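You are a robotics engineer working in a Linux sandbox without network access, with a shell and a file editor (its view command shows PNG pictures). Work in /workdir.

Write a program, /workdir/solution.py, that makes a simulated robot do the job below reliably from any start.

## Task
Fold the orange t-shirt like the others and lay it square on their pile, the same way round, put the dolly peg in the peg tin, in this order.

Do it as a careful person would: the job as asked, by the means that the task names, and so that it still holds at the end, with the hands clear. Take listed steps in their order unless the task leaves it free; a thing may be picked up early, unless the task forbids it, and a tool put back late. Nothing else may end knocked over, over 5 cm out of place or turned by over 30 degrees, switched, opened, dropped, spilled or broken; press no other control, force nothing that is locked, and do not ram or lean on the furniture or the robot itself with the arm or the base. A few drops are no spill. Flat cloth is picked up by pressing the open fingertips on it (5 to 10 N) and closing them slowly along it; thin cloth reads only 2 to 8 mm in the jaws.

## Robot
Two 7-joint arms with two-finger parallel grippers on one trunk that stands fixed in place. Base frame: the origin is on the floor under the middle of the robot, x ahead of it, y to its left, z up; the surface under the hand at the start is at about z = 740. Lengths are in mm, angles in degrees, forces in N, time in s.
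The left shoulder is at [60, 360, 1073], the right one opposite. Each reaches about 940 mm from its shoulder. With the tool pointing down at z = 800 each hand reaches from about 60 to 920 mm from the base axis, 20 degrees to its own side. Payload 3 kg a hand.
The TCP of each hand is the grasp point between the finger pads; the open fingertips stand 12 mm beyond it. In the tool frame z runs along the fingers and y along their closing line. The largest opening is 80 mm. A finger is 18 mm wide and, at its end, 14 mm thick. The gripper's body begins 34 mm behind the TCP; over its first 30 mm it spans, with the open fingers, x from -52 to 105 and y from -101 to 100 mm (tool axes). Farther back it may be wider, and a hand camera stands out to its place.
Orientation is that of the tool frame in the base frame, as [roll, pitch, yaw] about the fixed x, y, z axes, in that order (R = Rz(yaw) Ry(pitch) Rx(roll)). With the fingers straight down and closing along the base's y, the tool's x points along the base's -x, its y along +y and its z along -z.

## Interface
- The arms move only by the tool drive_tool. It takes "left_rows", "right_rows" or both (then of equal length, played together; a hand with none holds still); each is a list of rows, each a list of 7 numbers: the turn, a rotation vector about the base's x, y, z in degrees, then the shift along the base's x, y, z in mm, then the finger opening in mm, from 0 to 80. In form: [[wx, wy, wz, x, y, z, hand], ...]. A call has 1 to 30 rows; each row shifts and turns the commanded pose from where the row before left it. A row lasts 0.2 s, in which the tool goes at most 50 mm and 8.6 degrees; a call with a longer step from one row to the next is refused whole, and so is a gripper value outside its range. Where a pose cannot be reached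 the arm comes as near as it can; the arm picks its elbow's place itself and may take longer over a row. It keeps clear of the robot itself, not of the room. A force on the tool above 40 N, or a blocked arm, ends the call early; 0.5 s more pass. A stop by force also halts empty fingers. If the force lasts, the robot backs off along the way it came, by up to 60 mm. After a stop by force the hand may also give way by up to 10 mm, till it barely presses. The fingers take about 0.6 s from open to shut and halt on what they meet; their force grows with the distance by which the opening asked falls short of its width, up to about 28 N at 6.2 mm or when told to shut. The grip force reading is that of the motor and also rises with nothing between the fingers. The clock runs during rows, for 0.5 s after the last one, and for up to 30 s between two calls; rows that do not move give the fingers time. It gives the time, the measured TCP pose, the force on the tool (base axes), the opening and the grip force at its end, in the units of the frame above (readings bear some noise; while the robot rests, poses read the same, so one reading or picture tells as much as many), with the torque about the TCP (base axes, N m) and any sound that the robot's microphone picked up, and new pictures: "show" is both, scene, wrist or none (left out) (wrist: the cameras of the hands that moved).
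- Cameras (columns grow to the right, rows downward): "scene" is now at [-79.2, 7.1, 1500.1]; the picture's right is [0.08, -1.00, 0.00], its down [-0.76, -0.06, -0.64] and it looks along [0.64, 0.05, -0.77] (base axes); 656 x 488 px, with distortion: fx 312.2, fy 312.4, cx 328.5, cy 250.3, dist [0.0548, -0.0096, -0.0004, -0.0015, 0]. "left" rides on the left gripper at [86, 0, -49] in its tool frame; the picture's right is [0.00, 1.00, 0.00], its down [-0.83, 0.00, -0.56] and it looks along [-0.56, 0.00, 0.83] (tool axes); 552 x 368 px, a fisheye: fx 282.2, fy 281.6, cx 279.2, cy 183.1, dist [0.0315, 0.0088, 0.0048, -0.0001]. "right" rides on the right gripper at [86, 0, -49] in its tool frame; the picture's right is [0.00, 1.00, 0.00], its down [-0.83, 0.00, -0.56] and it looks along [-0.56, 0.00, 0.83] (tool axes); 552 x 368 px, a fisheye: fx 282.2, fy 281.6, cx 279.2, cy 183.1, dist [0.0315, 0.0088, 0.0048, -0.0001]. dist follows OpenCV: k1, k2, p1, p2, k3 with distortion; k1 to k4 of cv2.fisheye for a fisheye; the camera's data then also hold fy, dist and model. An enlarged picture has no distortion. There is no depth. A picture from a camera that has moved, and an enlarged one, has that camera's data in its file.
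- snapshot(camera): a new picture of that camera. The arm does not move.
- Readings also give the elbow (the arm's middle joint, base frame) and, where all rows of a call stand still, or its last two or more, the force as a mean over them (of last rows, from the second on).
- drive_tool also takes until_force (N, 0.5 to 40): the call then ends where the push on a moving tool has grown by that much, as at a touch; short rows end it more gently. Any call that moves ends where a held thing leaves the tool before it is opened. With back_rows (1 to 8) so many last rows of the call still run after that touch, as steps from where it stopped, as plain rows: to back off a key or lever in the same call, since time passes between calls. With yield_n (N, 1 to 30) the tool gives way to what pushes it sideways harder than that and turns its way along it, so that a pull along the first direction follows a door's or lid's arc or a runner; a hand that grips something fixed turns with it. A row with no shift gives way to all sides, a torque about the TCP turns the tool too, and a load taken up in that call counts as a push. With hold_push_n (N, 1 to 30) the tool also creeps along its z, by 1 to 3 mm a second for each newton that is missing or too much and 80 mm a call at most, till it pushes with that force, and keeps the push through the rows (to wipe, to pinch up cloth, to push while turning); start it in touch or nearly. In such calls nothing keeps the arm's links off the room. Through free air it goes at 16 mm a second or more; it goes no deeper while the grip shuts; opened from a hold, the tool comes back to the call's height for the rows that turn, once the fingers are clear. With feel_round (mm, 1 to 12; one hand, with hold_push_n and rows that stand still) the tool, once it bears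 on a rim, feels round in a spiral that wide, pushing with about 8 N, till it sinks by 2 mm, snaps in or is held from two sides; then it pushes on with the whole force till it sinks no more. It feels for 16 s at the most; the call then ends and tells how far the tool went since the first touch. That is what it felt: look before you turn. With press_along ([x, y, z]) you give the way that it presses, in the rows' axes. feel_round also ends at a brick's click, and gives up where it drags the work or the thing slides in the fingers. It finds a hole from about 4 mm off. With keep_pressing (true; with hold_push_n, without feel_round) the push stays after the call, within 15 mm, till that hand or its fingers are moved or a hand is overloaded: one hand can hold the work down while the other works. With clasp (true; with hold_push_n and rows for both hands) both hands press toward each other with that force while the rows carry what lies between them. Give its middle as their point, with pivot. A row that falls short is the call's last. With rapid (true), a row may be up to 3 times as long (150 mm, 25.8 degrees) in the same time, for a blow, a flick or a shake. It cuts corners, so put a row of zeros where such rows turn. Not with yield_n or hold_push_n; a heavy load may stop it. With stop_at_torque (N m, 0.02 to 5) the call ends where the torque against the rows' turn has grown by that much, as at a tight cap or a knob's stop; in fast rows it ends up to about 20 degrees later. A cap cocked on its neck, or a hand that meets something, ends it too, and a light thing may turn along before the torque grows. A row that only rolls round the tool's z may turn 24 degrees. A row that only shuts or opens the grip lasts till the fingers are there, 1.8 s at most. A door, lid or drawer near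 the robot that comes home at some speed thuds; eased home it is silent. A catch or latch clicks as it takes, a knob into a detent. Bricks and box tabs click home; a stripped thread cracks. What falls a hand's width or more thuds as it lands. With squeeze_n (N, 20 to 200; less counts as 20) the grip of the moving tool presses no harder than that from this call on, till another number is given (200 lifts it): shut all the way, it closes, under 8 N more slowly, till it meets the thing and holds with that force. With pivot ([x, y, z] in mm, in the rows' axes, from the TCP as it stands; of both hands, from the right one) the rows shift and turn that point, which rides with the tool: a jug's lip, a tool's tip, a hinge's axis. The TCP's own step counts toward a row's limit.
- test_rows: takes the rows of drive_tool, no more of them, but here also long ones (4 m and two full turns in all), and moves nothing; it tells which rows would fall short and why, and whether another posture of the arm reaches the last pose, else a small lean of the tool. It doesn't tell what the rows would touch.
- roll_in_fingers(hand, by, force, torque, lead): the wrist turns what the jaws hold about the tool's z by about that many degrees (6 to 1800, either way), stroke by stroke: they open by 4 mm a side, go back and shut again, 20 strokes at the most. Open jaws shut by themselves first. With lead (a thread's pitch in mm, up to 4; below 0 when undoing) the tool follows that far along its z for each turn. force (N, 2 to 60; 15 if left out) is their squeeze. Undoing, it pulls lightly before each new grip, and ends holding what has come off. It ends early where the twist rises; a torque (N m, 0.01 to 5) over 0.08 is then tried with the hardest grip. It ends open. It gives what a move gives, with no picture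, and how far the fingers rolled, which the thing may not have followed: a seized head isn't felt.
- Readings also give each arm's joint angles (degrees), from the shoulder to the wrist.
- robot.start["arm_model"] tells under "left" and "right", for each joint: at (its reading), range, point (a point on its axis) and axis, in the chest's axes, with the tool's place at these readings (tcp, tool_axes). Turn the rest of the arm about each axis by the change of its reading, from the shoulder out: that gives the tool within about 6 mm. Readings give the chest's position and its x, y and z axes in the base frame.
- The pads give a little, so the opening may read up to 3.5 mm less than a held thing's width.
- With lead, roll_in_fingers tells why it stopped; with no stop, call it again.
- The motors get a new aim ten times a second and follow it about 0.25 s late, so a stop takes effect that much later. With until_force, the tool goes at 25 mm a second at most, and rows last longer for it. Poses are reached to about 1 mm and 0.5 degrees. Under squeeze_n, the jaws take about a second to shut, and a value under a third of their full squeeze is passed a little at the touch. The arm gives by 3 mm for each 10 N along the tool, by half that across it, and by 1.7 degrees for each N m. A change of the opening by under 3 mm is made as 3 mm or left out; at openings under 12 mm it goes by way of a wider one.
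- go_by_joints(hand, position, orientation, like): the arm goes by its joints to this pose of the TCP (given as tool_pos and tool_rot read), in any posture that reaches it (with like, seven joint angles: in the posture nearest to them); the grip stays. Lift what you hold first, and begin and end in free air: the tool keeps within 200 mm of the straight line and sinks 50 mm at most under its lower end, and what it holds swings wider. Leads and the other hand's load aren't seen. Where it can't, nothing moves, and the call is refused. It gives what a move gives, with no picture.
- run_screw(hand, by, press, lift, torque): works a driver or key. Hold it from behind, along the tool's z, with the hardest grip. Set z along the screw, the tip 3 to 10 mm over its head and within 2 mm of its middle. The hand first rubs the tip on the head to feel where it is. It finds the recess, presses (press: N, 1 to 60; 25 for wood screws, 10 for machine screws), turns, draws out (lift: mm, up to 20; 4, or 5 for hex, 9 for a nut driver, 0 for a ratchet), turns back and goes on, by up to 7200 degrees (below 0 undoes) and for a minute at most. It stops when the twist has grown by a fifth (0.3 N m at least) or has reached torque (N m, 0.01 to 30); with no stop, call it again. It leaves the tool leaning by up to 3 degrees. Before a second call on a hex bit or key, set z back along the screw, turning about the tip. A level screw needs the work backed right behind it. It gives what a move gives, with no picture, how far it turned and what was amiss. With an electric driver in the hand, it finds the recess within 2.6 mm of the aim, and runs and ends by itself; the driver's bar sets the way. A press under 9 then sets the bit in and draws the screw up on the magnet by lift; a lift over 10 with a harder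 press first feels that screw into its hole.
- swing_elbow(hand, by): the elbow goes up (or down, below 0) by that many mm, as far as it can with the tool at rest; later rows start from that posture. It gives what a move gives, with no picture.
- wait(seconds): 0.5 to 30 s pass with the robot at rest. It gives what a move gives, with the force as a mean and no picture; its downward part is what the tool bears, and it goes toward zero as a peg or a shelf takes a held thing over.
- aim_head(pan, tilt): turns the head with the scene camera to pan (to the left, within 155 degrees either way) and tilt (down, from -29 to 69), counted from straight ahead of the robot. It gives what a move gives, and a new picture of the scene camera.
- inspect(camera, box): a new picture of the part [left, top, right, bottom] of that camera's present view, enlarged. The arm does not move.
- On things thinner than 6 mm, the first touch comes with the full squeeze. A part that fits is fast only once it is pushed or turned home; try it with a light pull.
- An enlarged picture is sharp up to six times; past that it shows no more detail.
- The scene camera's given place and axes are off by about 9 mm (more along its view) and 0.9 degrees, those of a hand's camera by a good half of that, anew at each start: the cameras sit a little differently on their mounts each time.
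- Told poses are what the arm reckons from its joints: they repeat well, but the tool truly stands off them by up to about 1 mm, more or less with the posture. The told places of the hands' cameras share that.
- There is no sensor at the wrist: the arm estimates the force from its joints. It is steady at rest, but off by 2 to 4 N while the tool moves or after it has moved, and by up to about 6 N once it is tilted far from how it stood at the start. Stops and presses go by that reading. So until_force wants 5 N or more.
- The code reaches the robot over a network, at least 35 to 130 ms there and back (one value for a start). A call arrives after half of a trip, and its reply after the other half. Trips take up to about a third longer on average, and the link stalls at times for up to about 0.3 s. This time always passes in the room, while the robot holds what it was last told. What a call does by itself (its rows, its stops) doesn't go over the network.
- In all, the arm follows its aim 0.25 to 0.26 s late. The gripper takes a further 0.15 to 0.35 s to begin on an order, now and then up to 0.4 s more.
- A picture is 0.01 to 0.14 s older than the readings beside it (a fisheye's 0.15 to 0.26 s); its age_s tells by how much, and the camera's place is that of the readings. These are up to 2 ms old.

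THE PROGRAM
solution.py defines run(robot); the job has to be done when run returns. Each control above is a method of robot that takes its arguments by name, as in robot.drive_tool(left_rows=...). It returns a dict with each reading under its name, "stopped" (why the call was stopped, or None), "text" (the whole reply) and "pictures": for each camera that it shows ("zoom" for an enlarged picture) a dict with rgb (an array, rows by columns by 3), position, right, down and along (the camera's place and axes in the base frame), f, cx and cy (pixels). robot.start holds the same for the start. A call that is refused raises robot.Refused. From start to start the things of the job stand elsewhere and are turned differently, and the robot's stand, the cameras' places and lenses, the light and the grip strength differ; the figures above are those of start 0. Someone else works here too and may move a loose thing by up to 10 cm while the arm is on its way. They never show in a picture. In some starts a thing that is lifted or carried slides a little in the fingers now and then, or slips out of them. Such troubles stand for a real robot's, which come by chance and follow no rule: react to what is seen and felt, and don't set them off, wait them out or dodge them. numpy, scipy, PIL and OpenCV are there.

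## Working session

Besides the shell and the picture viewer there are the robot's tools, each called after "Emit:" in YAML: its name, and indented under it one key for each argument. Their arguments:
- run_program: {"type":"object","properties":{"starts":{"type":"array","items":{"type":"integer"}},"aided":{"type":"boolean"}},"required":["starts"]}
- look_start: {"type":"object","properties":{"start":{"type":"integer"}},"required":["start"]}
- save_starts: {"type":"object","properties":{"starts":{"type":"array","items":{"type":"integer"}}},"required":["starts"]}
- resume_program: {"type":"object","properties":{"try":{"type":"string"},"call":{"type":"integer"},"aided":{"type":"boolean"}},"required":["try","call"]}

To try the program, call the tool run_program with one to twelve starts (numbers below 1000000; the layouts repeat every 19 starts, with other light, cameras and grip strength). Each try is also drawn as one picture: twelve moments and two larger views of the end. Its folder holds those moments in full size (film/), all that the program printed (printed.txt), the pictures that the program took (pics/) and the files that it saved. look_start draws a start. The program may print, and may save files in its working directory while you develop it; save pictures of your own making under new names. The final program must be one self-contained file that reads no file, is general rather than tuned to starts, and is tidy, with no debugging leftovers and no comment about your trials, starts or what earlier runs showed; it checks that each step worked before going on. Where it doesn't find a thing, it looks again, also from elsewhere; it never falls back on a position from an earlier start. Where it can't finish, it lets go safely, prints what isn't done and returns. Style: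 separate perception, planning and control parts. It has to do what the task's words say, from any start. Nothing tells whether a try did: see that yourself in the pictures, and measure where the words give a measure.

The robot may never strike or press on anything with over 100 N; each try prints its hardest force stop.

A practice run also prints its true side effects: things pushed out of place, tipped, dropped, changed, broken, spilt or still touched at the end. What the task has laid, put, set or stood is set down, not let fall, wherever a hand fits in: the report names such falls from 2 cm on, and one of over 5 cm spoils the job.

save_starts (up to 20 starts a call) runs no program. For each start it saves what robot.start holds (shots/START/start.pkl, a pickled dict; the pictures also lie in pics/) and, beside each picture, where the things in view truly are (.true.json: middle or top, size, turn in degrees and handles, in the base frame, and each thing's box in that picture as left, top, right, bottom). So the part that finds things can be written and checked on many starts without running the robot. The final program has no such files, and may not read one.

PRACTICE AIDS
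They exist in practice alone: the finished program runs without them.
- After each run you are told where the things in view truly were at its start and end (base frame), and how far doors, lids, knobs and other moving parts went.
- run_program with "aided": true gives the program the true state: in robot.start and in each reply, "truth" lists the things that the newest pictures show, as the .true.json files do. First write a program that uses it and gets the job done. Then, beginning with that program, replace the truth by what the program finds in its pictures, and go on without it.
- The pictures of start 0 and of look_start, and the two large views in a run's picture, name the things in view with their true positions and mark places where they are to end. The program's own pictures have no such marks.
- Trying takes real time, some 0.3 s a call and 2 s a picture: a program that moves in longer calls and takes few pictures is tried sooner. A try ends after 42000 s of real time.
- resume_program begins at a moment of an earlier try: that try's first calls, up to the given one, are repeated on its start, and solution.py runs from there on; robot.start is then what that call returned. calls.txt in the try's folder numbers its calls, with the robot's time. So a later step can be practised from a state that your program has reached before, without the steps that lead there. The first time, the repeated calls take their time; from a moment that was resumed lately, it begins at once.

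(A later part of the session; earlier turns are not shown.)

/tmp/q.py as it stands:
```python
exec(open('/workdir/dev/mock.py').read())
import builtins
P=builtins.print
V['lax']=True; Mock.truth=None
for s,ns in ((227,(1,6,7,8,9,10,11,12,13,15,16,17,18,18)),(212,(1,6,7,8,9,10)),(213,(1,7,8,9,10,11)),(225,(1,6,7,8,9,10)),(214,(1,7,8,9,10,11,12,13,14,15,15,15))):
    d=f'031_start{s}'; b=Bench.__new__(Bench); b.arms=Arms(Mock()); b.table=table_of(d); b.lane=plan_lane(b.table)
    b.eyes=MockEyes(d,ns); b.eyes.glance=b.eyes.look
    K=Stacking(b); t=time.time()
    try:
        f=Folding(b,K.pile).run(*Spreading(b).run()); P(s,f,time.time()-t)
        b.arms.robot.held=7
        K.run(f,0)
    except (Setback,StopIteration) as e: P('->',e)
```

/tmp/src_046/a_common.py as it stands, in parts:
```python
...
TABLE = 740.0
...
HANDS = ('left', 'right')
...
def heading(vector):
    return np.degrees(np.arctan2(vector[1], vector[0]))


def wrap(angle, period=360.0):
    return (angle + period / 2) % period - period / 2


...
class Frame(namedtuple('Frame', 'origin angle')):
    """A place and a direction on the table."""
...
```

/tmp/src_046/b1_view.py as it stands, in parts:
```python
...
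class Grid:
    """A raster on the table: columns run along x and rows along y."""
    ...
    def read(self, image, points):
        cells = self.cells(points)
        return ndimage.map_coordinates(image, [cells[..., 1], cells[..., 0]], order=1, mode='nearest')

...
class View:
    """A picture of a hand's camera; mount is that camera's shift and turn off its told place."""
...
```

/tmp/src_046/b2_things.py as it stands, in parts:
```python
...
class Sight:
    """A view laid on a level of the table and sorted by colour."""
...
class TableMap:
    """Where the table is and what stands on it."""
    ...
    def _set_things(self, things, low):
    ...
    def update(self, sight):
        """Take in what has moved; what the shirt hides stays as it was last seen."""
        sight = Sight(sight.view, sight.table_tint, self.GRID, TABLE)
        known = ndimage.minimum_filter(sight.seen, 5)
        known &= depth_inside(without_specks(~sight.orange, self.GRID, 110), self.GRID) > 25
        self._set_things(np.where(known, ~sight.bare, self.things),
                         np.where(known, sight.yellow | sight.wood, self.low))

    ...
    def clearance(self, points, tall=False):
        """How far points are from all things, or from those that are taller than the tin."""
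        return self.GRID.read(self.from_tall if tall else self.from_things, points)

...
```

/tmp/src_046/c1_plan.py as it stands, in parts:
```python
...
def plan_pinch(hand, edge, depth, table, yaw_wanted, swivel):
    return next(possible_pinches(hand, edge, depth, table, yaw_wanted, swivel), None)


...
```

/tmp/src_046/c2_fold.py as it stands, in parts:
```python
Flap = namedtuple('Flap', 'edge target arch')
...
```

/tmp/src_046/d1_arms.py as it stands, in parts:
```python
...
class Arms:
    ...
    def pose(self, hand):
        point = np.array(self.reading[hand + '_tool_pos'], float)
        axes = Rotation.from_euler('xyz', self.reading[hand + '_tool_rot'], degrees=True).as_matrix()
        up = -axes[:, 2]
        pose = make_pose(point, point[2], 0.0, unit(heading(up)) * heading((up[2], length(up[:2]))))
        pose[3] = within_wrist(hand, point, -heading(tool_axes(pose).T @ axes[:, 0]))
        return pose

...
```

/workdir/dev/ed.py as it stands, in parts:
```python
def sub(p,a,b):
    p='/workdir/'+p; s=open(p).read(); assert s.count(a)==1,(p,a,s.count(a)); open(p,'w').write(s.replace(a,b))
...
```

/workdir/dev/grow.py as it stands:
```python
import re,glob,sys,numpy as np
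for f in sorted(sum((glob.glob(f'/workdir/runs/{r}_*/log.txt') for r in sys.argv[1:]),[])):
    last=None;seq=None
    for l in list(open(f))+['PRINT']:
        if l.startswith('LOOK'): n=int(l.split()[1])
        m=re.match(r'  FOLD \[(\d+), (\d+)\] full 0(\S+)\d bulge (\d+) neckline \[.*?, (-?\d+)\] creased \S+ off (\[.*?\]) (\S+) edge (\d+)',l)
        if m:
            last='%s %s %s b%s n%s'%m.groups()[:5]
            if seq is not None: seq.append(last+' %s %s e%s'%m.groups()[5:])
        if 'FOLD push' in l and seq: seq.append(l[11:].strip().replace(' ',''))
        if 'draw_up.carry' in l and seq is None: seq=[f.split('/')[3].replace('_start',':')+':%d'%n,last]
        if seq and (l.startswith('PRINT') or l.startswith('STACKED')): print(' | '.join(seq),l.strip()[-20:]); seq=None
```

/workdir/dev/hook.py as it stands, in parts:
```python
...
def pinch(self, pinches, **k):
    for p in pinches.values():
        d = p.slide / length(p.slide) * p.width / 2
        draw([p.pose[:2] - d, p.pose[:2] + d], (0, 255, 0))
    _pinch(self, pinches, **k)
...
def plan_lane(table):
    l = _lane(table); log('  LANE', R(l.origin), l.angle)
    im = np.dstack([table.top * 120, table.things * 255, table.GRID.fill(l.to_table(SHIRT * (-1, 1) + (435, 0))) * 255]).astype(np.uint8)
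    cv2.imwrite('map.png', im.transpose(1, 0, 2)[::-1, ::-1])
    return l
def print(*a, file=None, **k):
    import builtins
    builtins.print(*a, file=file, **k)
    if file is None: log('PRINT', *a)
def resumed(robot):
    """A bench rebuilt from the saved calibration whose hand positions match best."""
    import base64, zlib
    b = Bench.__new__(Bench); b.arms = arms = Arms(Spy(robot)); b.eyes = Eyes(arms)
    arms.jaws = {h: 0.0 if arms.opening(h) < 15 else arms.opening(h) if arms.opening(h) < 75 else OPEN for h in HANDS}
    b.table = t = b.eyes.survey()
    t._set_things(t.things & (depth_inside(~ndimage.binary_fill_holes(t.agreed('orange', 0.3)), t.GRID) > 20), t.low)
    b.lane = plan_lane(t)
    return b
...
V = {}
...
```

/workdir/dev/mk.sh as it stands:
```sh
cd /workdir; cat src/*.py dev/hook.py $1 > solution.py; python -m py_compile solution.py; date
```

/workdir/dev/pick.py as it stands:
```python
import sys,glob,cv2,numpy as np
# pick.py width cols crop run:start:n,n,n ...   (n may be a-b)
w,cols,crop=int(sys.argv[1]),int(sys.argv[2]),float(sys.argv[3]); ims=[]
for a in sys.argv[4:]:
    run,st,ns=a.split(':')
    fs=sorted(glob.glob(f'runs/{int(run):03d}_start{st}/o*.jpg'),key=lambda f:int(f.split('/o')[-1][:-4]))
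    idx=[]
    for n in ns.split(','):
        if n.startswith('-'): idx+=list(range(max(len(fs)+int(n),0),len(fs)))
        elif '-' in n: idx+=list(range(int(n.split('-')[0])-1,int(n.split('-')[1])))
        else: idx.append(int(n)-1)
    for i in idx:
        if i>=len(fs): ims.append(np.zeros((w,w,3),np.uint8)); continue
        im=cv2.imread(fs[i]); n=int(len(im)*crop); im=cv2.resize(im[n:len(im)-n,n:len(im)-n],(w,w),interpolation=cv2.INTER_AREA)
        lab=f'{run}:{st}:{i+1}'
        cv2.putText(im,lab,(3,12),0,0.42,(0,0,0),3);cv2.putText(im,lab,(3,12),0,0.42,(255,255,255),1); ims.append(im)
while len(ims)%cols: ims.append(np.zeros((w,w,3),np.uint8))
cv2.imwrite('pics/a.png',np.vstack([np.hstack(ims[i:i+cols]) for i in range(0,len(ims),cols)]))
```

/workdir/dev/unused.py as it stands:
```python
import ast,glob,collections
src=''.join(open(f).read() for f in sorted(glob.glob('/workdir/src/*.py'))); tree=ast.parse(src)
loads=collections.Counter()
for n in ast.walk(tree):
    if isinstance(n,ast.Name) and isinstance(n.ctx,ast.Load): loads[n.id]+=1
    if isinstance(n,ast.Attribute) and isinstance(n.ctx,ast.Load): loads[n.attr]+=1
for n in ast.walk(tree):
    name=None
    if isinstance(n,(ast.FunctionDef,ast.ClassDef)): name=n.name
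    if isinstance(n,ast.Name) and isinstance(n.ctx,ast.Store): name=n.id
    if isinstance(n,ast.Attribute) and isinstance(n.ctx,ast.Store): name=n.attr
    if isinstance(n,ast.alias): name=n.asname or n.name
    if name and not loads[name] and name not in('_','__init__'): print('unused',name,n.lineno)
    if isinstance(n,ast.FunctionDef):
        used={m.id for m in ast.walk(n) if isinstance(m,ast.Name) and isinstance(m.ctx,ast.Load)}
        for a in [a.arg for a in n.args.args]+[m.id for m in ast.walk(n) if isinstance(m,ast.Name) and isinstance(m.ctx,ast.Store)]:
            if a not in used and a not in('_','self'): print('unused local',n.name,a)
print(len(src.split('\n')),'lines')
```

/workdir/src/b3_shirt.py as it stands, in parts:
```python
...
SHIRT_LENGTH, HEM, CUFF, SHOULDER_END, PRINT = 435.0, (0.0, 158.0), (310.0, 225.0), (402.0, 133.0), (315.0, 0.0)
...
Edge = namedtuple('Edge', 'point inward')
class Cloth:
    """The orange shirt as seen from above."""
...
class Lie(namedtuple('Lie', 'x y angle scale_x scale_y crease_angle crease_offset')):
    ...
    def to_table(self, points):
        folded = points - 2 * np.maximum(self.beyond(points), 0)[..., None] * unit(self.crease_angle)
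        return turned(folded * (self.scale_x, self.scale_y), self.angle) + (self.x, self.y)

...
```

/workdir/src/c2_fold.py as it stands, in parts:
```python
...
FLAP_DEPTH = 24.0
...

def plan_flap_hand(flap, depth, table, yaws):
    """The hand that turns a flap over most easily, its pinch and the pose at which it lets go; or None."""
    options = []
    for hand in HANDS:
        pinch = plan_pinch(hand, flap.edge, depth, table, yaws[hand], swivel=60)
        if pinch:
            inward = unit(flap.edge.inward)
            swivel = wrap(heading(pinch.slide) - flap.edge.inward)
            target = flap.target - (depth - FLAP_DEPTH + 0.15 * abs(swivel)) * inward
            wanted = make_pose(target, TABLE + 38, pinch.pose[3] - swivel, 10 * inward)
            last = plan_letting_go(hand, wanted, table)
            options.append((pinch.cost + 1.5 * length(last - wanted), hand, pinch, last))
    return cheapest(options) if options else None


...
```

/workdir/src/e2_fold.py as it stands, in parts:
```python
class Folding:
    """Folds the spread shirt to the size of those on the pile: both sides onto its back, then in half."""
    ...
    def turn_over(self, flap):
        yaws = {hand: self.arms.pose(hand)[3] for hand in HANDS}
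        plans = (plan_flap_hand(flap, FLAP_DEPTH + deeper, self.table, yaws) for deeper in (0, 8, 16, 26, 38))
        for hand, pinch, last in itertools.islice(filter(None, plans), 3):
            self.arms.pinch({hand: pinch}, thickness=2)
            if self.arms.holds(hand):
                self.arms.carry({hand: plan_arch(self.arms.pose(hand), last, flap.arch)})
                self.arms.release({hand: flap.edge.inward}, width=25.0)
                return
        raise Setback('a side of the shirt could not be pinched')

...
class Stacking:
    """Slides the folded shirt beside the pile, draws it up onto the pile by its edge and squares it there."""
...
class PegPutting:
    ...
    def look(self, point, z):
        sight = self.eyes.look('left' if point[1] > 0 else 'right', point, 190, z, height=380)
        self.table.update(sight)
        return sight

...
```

View /workdir/pics/a.png

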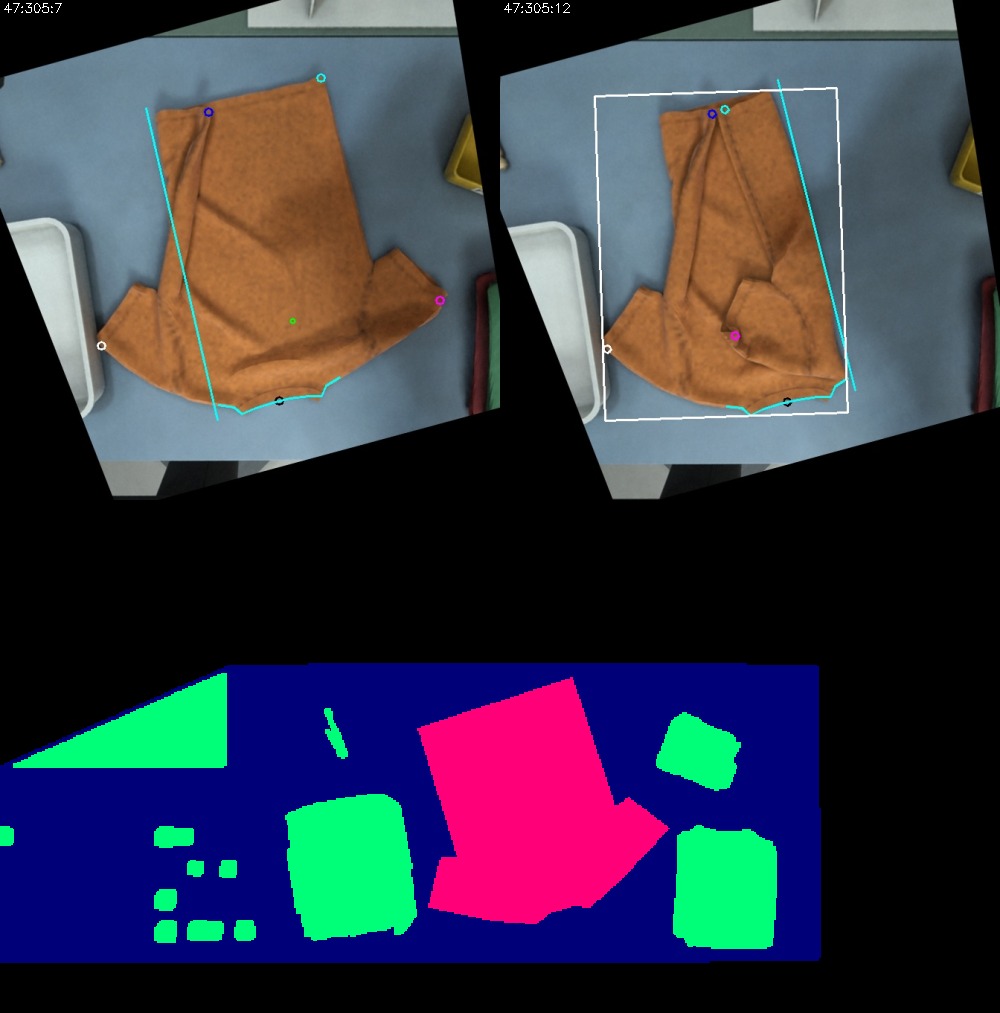

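```bash
cd /workdir && cat dev/base.py | head -40; cat > /tmp/t305.py <<'E'
import glob,pickle,sys
src=''.join(open(f).read() for f in sorted(glob.glob('/workdir/src/*.py'))); exec(src)
np.set_printoptions(precision=0,suppress=True,linewidth=200)
d='/workdir/runs/047_start305/'
def view(v):
    w=View.__new__(View); vars(w).update(v); return w
table=TableMap([Sight(view(v),t,TableMap.GRID,TABLE) for v,t in pickle.load(open(d+'survey.pkl','rb'))])
def sight(n):
    p=pickle.load(open(d+'o%02d.pkl'%n,'rb')); return Sight(view(p['view']),p['tint'],Grid(p['point']-1.2*p['radius'],p['point']+1.2*p['radius'],1.0),p['z'])
for n in (3,5,6): table.update(sight(n))
frame=Frame(np.array([328.,-160]),12.9)
flap=Flap(Edge(frame.to_table((131,219)),frame.angle-90),frame.to_table((107,-39)),80)
print([ (k,float(table.clearance(frame.to_table([(131,219-k)]),True)[0])) for k in range(0,100,20)])
for depth in (24,32,40,50,62,75):
  for sw in (60,75,90):
    print(depth,sw,[ (h,p and (p.pose,round(p.cost),round(heading(p.slide)))) for h in HANDS for p in [plan_pinch(h,flap.edge,depth,table,0,sw)]])
E
python /tmp/t305.py; grep -l "a side of the shirt could not" runs/04*/printed.txt runs/03[5-9]*/printed.txt; ls -d runs/04* runs/03[5-9]* | wc -l
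```

```text
import time
import numpy as np
import cv2
from scipy.spatial.transform import Rotation as Rot

LOG = open('log.txt', 'w')
DOWN = np.array([[-1., 0, 0], [0, 1, 0], [0, 0, -1]])


def rot(axis, deg):
    return Rot.from_euler(axis, deg, degrees=True).as_matrix()


class Arms:
    def __init__(self, robot):
        self.robot = robot
        self.last = robot.start
        self.grip = {h: (80.0 if robot.start[h + '_opening'] > 70 else 0.0 if robot.start[h + '_opening'] < 15 else robot.start[h + '_opening']) for h in ('left', 'right')}
        self.t0 = time.time()

    def pos(self, h):
        return np.array(self.last[h + '_tool_pos'], float)

    def ori(self, h):
        return Rot.from_euler('xyz', self.last[h + '_tool_rot'], degrees=True).as_matrix()

    def log(self, tag=''):
        r = self.last
        print(tag, 't=%.1f real=%.0f' % (r['t'], time.time() - self.t0), (r['stopped'] or '')[:70], *[(h[0], r[h + '_tool_pos'], r[h + '_tool_rot'], r[h + '_contact_force'], r[h + '_opening'], r[h + '_gripper_force']) for h in ('left', 'right')], file=LOG, flush=True)

    def drive(self, **kw):
        self.last = self.robot.drive_tool(**kw)
        self.log()
        return self.last

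    def move(self, goals, step=45., turn=8., **kw):
        """goals: hand -> (pos, R, grip)"""
        n = 1
        d = {}
        for h, (p, R, g) in goals.items():
[(0, -4.718466758728027), (20, 17.776756286621094), (40, 37.612998962402344), (60, 57.98738098144531), (80, 78.36176300048828)]
24 60 [('left', None), ('right', None)]
24 75 [('left', None), ('right', None)]
24 90 [('left', None), ('right', None)]
32 60 [('left', None), ('right', None)]
32 75 [('left', None), ('right', None)]
32 90 [('left', (array([394.,  47., 752., -77.,   5., -27.]), 135, 13)), ('right', None)]
40 60 [('left', None), ('right', None)]
40 75 [('left', None), ('right', None)]
40 90 [('left', (array([396.,  39., 752., -77.,   3., -21.]), 126, 13)), ('right', None)]
50 60 [('left', None), ('right', None)]
50 75 [('left', (array([398.,  35., 752., -92.,  -2., -21.]), 112, -2)), ('right', None)]
50 90 [('left', (array([398.,  35., 752., -92.,  -2., -21.]), 112, -2)), ('right', (array([437.,  38., 752., 103.,   5., -17.]), 123, -167))]
62 60 [('left', None), ('right', None)]
62 75 [('left', (array([401.,  23., 752., -92.,  -2., -18.]), 107, -2)), ('right', (array([401.,  23., 752.,  88.,  -2., -18.]), 107, -2))]
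62 90 [('left', (array([401.,  23., 752., -92.,  -2., -18.]), 107, -2)), ('right', (array([401.,  23., 752.,  88.,  -2., -18.]), 107, -2))]
75 60 [('left', (array([ 404.,   15.,  752., -107.,   -9.,  -25.]), 108, -17)), ('right', None)]
75 75 [('left', (array([404.,  10., 752., -92.,  -2., -12.]), 98, -2)), ('right', (array([404.,  10., 752.,  88.,  -1.,   0.]), 80, -2))]
75 90 [('left', (array([404.,  10., 752., -92.,  -2., -12.]), 98, -2)), ('right', (array([404.,  10., 752.,  88.,  -1.,   0.]), 80, -2))]
runs/047_start305/printed.txt
75
```

```bash
cd /workdir && python - <<'E'
exec(open('dev/ed.py').read())
sub('src/c2_fold.py',"def plan_flap_hand(flap, depth, table, yaws):","def plan_flap_hand(flap, depth, swivel, table, yaws):")
sub('src/c2_fold.py',"yaws[hand], swivel=60)","yaws[hand], swivel)")
sub('src/e2_fold.py',"""        plans = (plan_flap_hand(flap, FLAP_DEPTH + deeper, self.table, yaws) for deeper in (0, 8, 16, 26, 38))
""","""        plans = (plan_flap_hand(flap, FLAP_DEPTH + deeper, swivel, self.table, yaws)
                 for swivel, depths in ((60, (0, 8, 16, 26, 38)), (90, (16, 26, 38, 50))) for deeper in depths)
""")
E
cat > dev/t15.py <<'E'
def run(robot):
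    bench = resumed(robot); V['arms'] = bench.arms
    stacking = Stacking(bench)
    frame = Frame(np.array([328., -160]), 12.9)
    cloth = Cloth(bench.eyes.look('right', frame.to_table((SHIRT_LENGTH / 2, 0)), 280, TABLE + 8))
    try: stacking.run(Folding(bench, stacking.pile).run(cloth, frame), 0.0)
    except Setback as e: print(e)
E
sh dev/mk.sh dev/t15.py; sed -n 82,88p runs/047_start305/calls.txt | cut -c1-150
```

```text
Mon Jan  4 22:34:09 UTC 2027
82 187.4 s go_by_joints
83 188.4 s drive_tool
84 188.4 s inspect
85 191.1 s drive_tool
86 191.2 s inspect
87 193.2 s drive_tool
88 193.3 s inspect
```

Emit:
resume_program:
  try: "047_start305"
  call: 84
  aided: true

```text
start 305: the program ran to its end; ended at 262 s after 38 calls; force stops 0; side effects: none; picture: runs/048_start305/film.png
truly, at the start (base frame, mm): orange t-shirt middle [449.0, 224.0, 770.0], its own corners (two of the hem, then the upper outer ends) [[419.0, 236.0, 746.0], [412.0, 211.0, 746.0], [474.0, 137.0, 745.0], [348.0, 285.0, 745.0]], the middle of its top edge [458.0, 272.0, 745.0], 24% lying open; dolly peg middle [697.0, 243.0, 748.0], turned 25.0 degrees; peg tin top [655.0, -455.0, 744.0], turned -111.0 degrees; shallow laundry basket middle [438.0, 210.0, 765.0], turned -81.0 degrees; blue two-by-two brick middle [433.0, 451.0, 752.0], turned 87.0 degrees; yellow two-by-two brick middle [316.0, 420.0, 752.0], turned 94.0 degrees; clear blue two-by-two brick middle [436.0, 514.0, 752.0], turned -94.0 degrees; red two-by-four brick middle [495.0, 554.0, 752.0], turned 91.0 degrees; blue two-by-four brick middle [314.0, 496.0, 752.0], turned -91.0 degrees; black two-by-two brick middle [432.0, 573.0, 752.0], turned 94.0 degrees
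truly, at the end (base frame, mm): orange t-shirt middle [525.0, -127.0, 745.0], its own corners (two of the hem, then the upper outer ends) [[722.0, -61.0, 769.0], [768.0, -212.0, 744.0], [469.0, -372.0, 746.0], [408.0, 83.0, 745.0]], the middle of its top edge [334.0, -156.0, 742.0], 84% lying open; dolly peg middle [697.0, 243.0, 748.0], turned 25.0 degrees; peg tin top [655.0, -455.0, 744.0], turned -111.0 degrees; yellow two-by-two brick middle [314.0, 570.0, 752.0], turned 86.0 degrees; yellow two-by-two brick middle [376.0, 571.0, 752.0], turned -92.0 degrees; blue two-by-four brick middle [314.0, 496.0, 752.0], turned -91.0 degrees; black two-by-two brick middle [432.0, 573.0, 752.0], turned 94.0 degrees; clear blue two-by-two brick middle [436.0, 514.0, 752.0], turned -94.0 degrees; grey base plate middle [401.0, 727.0, 745.0], turned 90.0 degrees; yellow two-by-two brick middle [316.0, 420.0, 752.0], turned 94.0 degrees; blue two-by-two brick middle [433.0, 451.0, 752.0], turned 87.0 degrees; red two-by-four brick middle [495.0, 554.0, 752.0], turned 91.0 degrees
Setback: a side of the shirt could not be pinched
Setback: a side of the shirt could not be pinched
Setback: a side of the shirt could not be pinched
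Setback: a side of the shirt could not be pinched
Setback: a side of the shirt could not be pinched
Setback: a side of the shirt could not be pinched
Setback: a side of the shirt could not be pinched
Setback: a side of the shirt could not be pinched
the shirt's sides are not folded in straight
```

```bash
cd /workdir && cat >> /tmp/t305.py <<'E'
import base64,zlib
blob=base64.b64encode(zlib.compress(pickle.dumps([np.packbits(a).tobytes() for a in (table.things,table.low,table.boxes)])))
s=open('/workdir/dev/t15.py').read()
s=s.replace("    stacking =","    import base64, zlib\n    t = bench.table; th, low, t.boxes = [np.unpackbits(np.frombuffer(b, np.uint8))[:t.top.size].reshape(t.top.shape) > 0 for b in pickle.loads(zlib.decompress(base64.b64decode(%r)))]\n    t._set_things(th, low); bench.lane = plan_lane(t)\n    stacking ="%blob,1)
open('/workdir/dev/t15.py','w').write(s)
E
python /tmp/t305.py >/dev/null; sh dev/mk.sh dev/t15.py; wc dev/t15.py
```

```text
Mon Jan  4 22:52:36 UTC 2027
  10   60 6449 dev/t15.py
```

Emit:
resume_program:
  try: "047_start305"
  call: 84
  aided: true

```text
start 305: the program crashed; ended at 237 s after 22 calls; force stops 0; side effects: none; picture: runs/049_start305/film.png
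truly, at the start (base frame, mm): orange t-shirt middle [449.0, 224.0, 770.0], its own corners (two of the hem, then the upper outer ends) [[419.0, 236.0, 746.0], [412.0, 211.0, 746.0], [474.0, 137.0, 745.0], [348.0, 285.0, 745.0]], the middle of its top edge [458.0, 272.0, 745.0], 24% lying open; dolly peg middle [697.0, 243.0, 748.0], turned 25.0 degrees; peg tin top [655.0, -455.0, 744.0], turned -111.0 degrees; shallow laundry basket middle [438.0, 210.0, 765.0], turned -81.0 degrees; blue two-by-two brick middle [433.0, 451.0, 752.0], turned 87.0 degrees; yellow two-by-two brick middle [316.0, 420.0, 752.0], turned 94.0 degrees; clear blue two-by-two brick middle [436.0, 514.0, 752.0], turned -94.0 degrees; red two-by-four brick middle [495.0, 554.0, 752.0], turned 91.0 degrees; blue two-by-four brick middle [314.0, 496.0, 752.0], turned -91.0 degrees; black two-by-two brick middle [432.0, 573.0, 752.0], turned 94.0 degrees
truly, at the end (base frame, mm): orange t-shirt middle [525.0, -127.0, 745.0], its own corners (two of the hem, then the upper outer ends) [[722.0, -61.0, 769.0], [768.0, -212.0, 744.0], [469.0, -372.0, 746.0], [408.0, 83.0, 745.0]], the middle of its top edge [334.0, -156.0, 742.0], 84% lying open; dolly peg middle [697.0, 243.0, 748.0], turned 25.0 degrees; peg tin top [655.0, -455.0, 744.0], turned -111.0 degrees; yellow two-by-two brick middle [314.0, 570.0, 752.0], turned 86.0 degrees; yellow two-by-two brick middle [376.0, 571.0, 752.0], turned -92.0 degrees; blue two-by-four brick middle [314.0, 496.0, 752.0], turned -91.0 degrees; black two-by-two brick middle [432.0, 573.0, 752.0], turned 94.0 degrees; clear blue two-by-two brick middle [436.0, 514.0, 752.0], turned -94.0 degrees; grey base plate middle [401.0, 727.0, 745.0], turned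 90.0 degrees; yellow two-by-two brick middle [316.0, 420.0, 752.0], turned 94.0 degrees; blue two-by-two brick middle [433.0, 451.0, 752.0], turned 87.0 degrees; red two-by-four brick middle [495.0, 554.0, 752.0], turned 91.0 degrees
Traceback (most recent call last):
  File "solution.py", line 1920, in run
    try: stacking.run(Folding(bench, stacking.pile).run(cloth, frame), 0.0)
                      ~~~~~~~~~~~~~~~~~~~~~~~~~~~~~~~~~^^^^^^^^^^^^^^
  File "solution.py", line 1517, in run
    strip, collar = self.fold_sides(cloth, frame)
                    ~~~~~~~~~~~~~~~^^^^^^^^^^^^^^
  File "solution.py", line 1906, in f
    r = g(*a, **k)
  File "solution.py", line 1535, in fold_sides
    self.turn_over(flap)
    ~~~~~~~~~~~~~~^^^^^^
  File "solution.py", line 1547, in turn_over
    for hand, pinch, last in itertools.islice(filter(None, plans), 3):
                             ~~~~~~~~~~~~~~~~^^^^^^^^^^^^^^^^^^^^^^^^
  File "solution.py", line 1545, in <genexpr>
    plans = (plan_flap_hand(flap, FLAP_DEPTH + deeper, swivel, self.table, yaws)
             ~~~~~~~~~~~~~~^^^^^^^^^^^^^^^^^^^^^^^^^^^^^^^^^^^^^^^^^^^^^^^^^^^^^
  File "solution.py", line 1032, in plan_flap_hand
    pinch = plan_pinch(hand, flap.edge, depth, table, yaws[hand], swivel)
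  File "solution.py", line 883, in plan_pinch
    return next(possible_pinches(hand, edge, depth, table, yaw_wanted, swivel), None)
  File "solution.py", line 872, in possible_pinches
    for turn, flip, lean in itertools.product(range(-swivel, swivel + 1, 15), (-90, 90), range(-30, 31, 3)):
                                              ~~~~~^^^^^^^^^^^^^^^^^^^^^^^^^
TypeError: 'numpy.float64' object cannot be interpreted as an integer
```

```bash
cd /workdir && python - <<'E'
exec(open('dev/ed.py').read())
sub('src/c2_fold.py',"            swivel = wrap(heading(pinch.slide)","            turn = wrap(heading(pinch.slide)")
sub('src/c2_fold.py',"0.15 * abs(swivel)","0.15 * abs(turn)")
sub('src/c2_fold.py',"pinch.pose[3] - swivel,","pinch.pose[3] - turn,")
E
sed -n '/^def plan_flap_hand/,/^def shoulder/p' src/c2_fold.py; sh dev/mk.sh dev/t15.py
```

```text
def plan_flap_hand(flap, depth, swivel, table, yaws):
    """The hand that turns a flap over most easily, its pinch and the pose at which it lets go; or None."""
    options = []
    for hand in HANDS:
        pinch = plan_pinch(hand, flap.edge, depth, table, yaws[hand], swivel)
        if pinch:
            inward = unit(flap.edge.inward)
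            turn = wrap(heading(pinch.slide) - flap.edge.inward)
            target = flap.target - (depth - FLAP_DEPTH + 0.15 * abs(turn)) * inward
            wanted = make_pose(target, TABLE + 38, pinch.pose[3] - turn, 10 * inward)
            last = plan_letting_go(hand, wanted, table)
            options.append((pinch.cost + 1.5 * length(last - wanted), hand, pinch, last))
    return cheapest(options) if options else None


def shoulder_edges(strip):
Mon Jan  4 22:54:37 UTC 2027
```

Emit:
resume_program:
  try: "047_start305"
  call: 84
  aided: true

```text
start 305: the program ran to its end; ended at 395 s after 102 calls; force stops 0; side effects: none; picture: runs/050_start305/film.png
truly, at the start (base frame, mm): orange t-shirt middle [449.0, 224.0, 770.0], its own corners (two of the hem, then the upper outer ends) [[419.0, 236.0, 746.0], [412.0, 211.0, 746.0], [474.0, 137.0, 745.0], [348.0, 285.0, 745.0]], the middle of its top edge [458.0, 272.0, 745.0], 24% lying open; dolly peg middle [697.0, 243.0, 748.0], turned 25.0 degrees; peg tin top [655.0, -455.0, 744.0], turned -111.0 degrees; shallow laundry basket middle [438.0, 210.0, 765.0], turned -81.0 degrees; blue two-by-two brick middle [433.0, 451.0, 752.0], turned 87.0 degrees; yellow two-by-two brick middle [316.0, 420.0, 752.0], turned 94.0 degrees; clear blue two-by-two brick middle [436.0, 514.0, 752.0], turned -94.0 degrees; red two-by-four brick middle [495.0, 554.0, 752.0], turned 91.0 degrees; blue two-by-four brick middle [314.0, 496.0, 752.0], turned -91.0 degrees; black two-by-two brick middle [432.0, 573.0, 752.0], turned 94.0 degrees
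truly, at the end (base frame, mm): orange t-shirt middle [375.0, -507.0, 794.0], its own corners (two of the hem, then the upper outer ends) [[456.0, -499.0, 797.0], [442.0, -537.0, 790.0], [387.0, -498.0, 788.0], [376.0, -488.0, 797.0]], the middle of its top edge [498.0, -510.0, 784.0], 27% lying open; dolly peg middle [697.0, 243.0, 748.0], turned 25.0 degrees; peg tin top [655.0, -455.0, 744.0], turned -111.0 degrees; yellow two-by-two brick middle [314.0, 570.0, 752.0], turned 86.0 degrees; yellow two-by-two brick middle [376.0, 571.0, 752.0], turned -92.0 degrees; blue two-by-four brick middle [314.0, 496.0, 752.0], turned -91.0 degrees; folded green t-shirt middle [399.0, -507.0, 771.0], turned -93.0 degrees; black two-by-two brick middle [432.0, 573.0, 752.0], turned 94.0 degrees; clear blue two-by-two brick middle [436.0, 514.0, 752.0], turned -94.0 degrees; folded red t-shirt middle [410.0, -506.0, 750.0], turned -95.0 degrees; grey base plate middle [401.0, 727.0, 745.0], turned 90.0 degrees; yellow two-by-two brick middle [316.0, 420.0, 752.0], turned 94.0 degrees; blue two-by-two brick middle [433.0, 451.0, 752.0], turned 87.0 degrees; red two-by-four brick middle [495.0, 554.0, 752.0], turned 91.0 degrees; peg tin middle [655.0, -455.0, 755.0], turned -111.0 degrees
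```

```bash
cd /workdir && python dev/grow.py 050; python dev/pick.py 330 5 0.12 50:305:2-14; grep -n "SIDES\|PRINT\|STRIP" runs/050_start305/log.txt | cut -c1-200
```

```text
050:305:8 | 228 180 .86 b7 n8 | 221 187 .87 b13 n0 [-1, -6] 1.9 e14 | [-70,-73][-14,7] | 226 179 .92 b4 n0 [-10, -2] 1.6 e17 | [-82,56][9,5] | [-91,-61][6,2] STACKED
17:  SIDES [328, -160] 13.2 [[151, 219, 178, 88, 80], [200, 241, 157, 155, 154]] ([132, 216], [108, -29])
28:  SIDES [330, -161] 13.6 [[81, 73, 70, 64, 61], [205, 237, 155, 154, 154]] None
29:  SIDES [330, -161] 10.3 [[83, 79, 80, 80, 83], [177, 237, 146, 138, 133]] ([397, -130], [393, -24])
40:  SIDES [330, -161] 9.9 [[83, 80, 83, 81, 82], [147, 221, 178, 78, 67]] ([131, -218], [107, 40])
51:  SIDES [330, -161] 9.9 [[82, 80, 83, 81, 82], [80, 83, 82, 79, 67]] None
53:STRIP
```

View /workdir/pics/a.png

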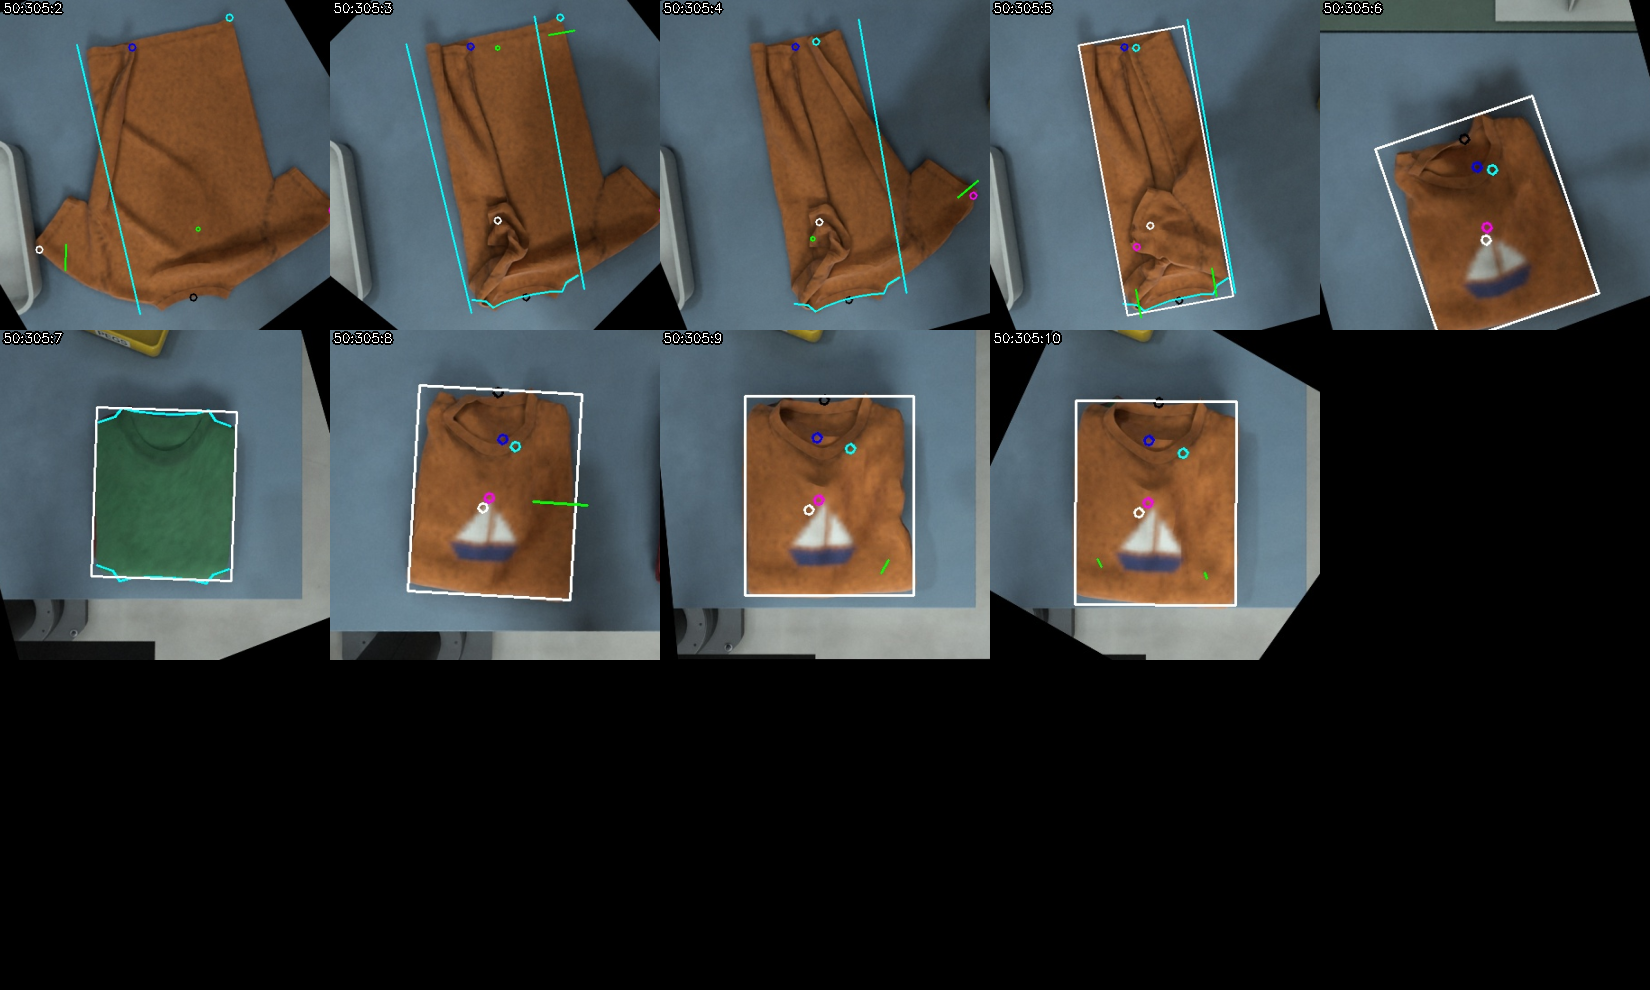

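```bash
cd /workdir && python /tmp/q.py; python dev/unused.py; awk 'length>120' src/*.py; cat src/*.py > solution.py && python -c "import solution" && cp solution.py dev/solution_051.py && wc -l solution.py && grep -n "open(\|pickle\|imwrite\|truth\|log(" solution.py; ls runs | grep -E "start3(1[5-9]|2[0-9])"; diff solution.py dev/solution_046.py | grep -c '^<'
```

```text
227 Frame(origin=array([748.5, -21.8]), angle=np.float64(9.766532723904636)) 4.486269235610962
-> the shirt does not lie square on the pile
212 Frame(origin=array([ 678.9, -257.6]), angle=np.float64(22.638553815961156)) 4.382214307785034
-> 
Setback: the orange shirt is not in sight
-> 
-> 
214 Frame(origin=array([673.3, -93.3]), angle=np.float64(18.740789160212447)) 5.156266450881958
1760 lines
1759 solution.py
157:        grey = np.log(rgb.mean(-1) + 6)
197:    level = np.log(cv2.GaussianBlur(rgb.astype(np.float32), (0, 0), 0.8) + 6)
613:    light = np.log(cloth.sight.rgb[..., 0].astype(np.float32) + 6)
623:    light = np.log(cloth.sight.rgb[..., 0].astype(np.float32) + 6)
14
```

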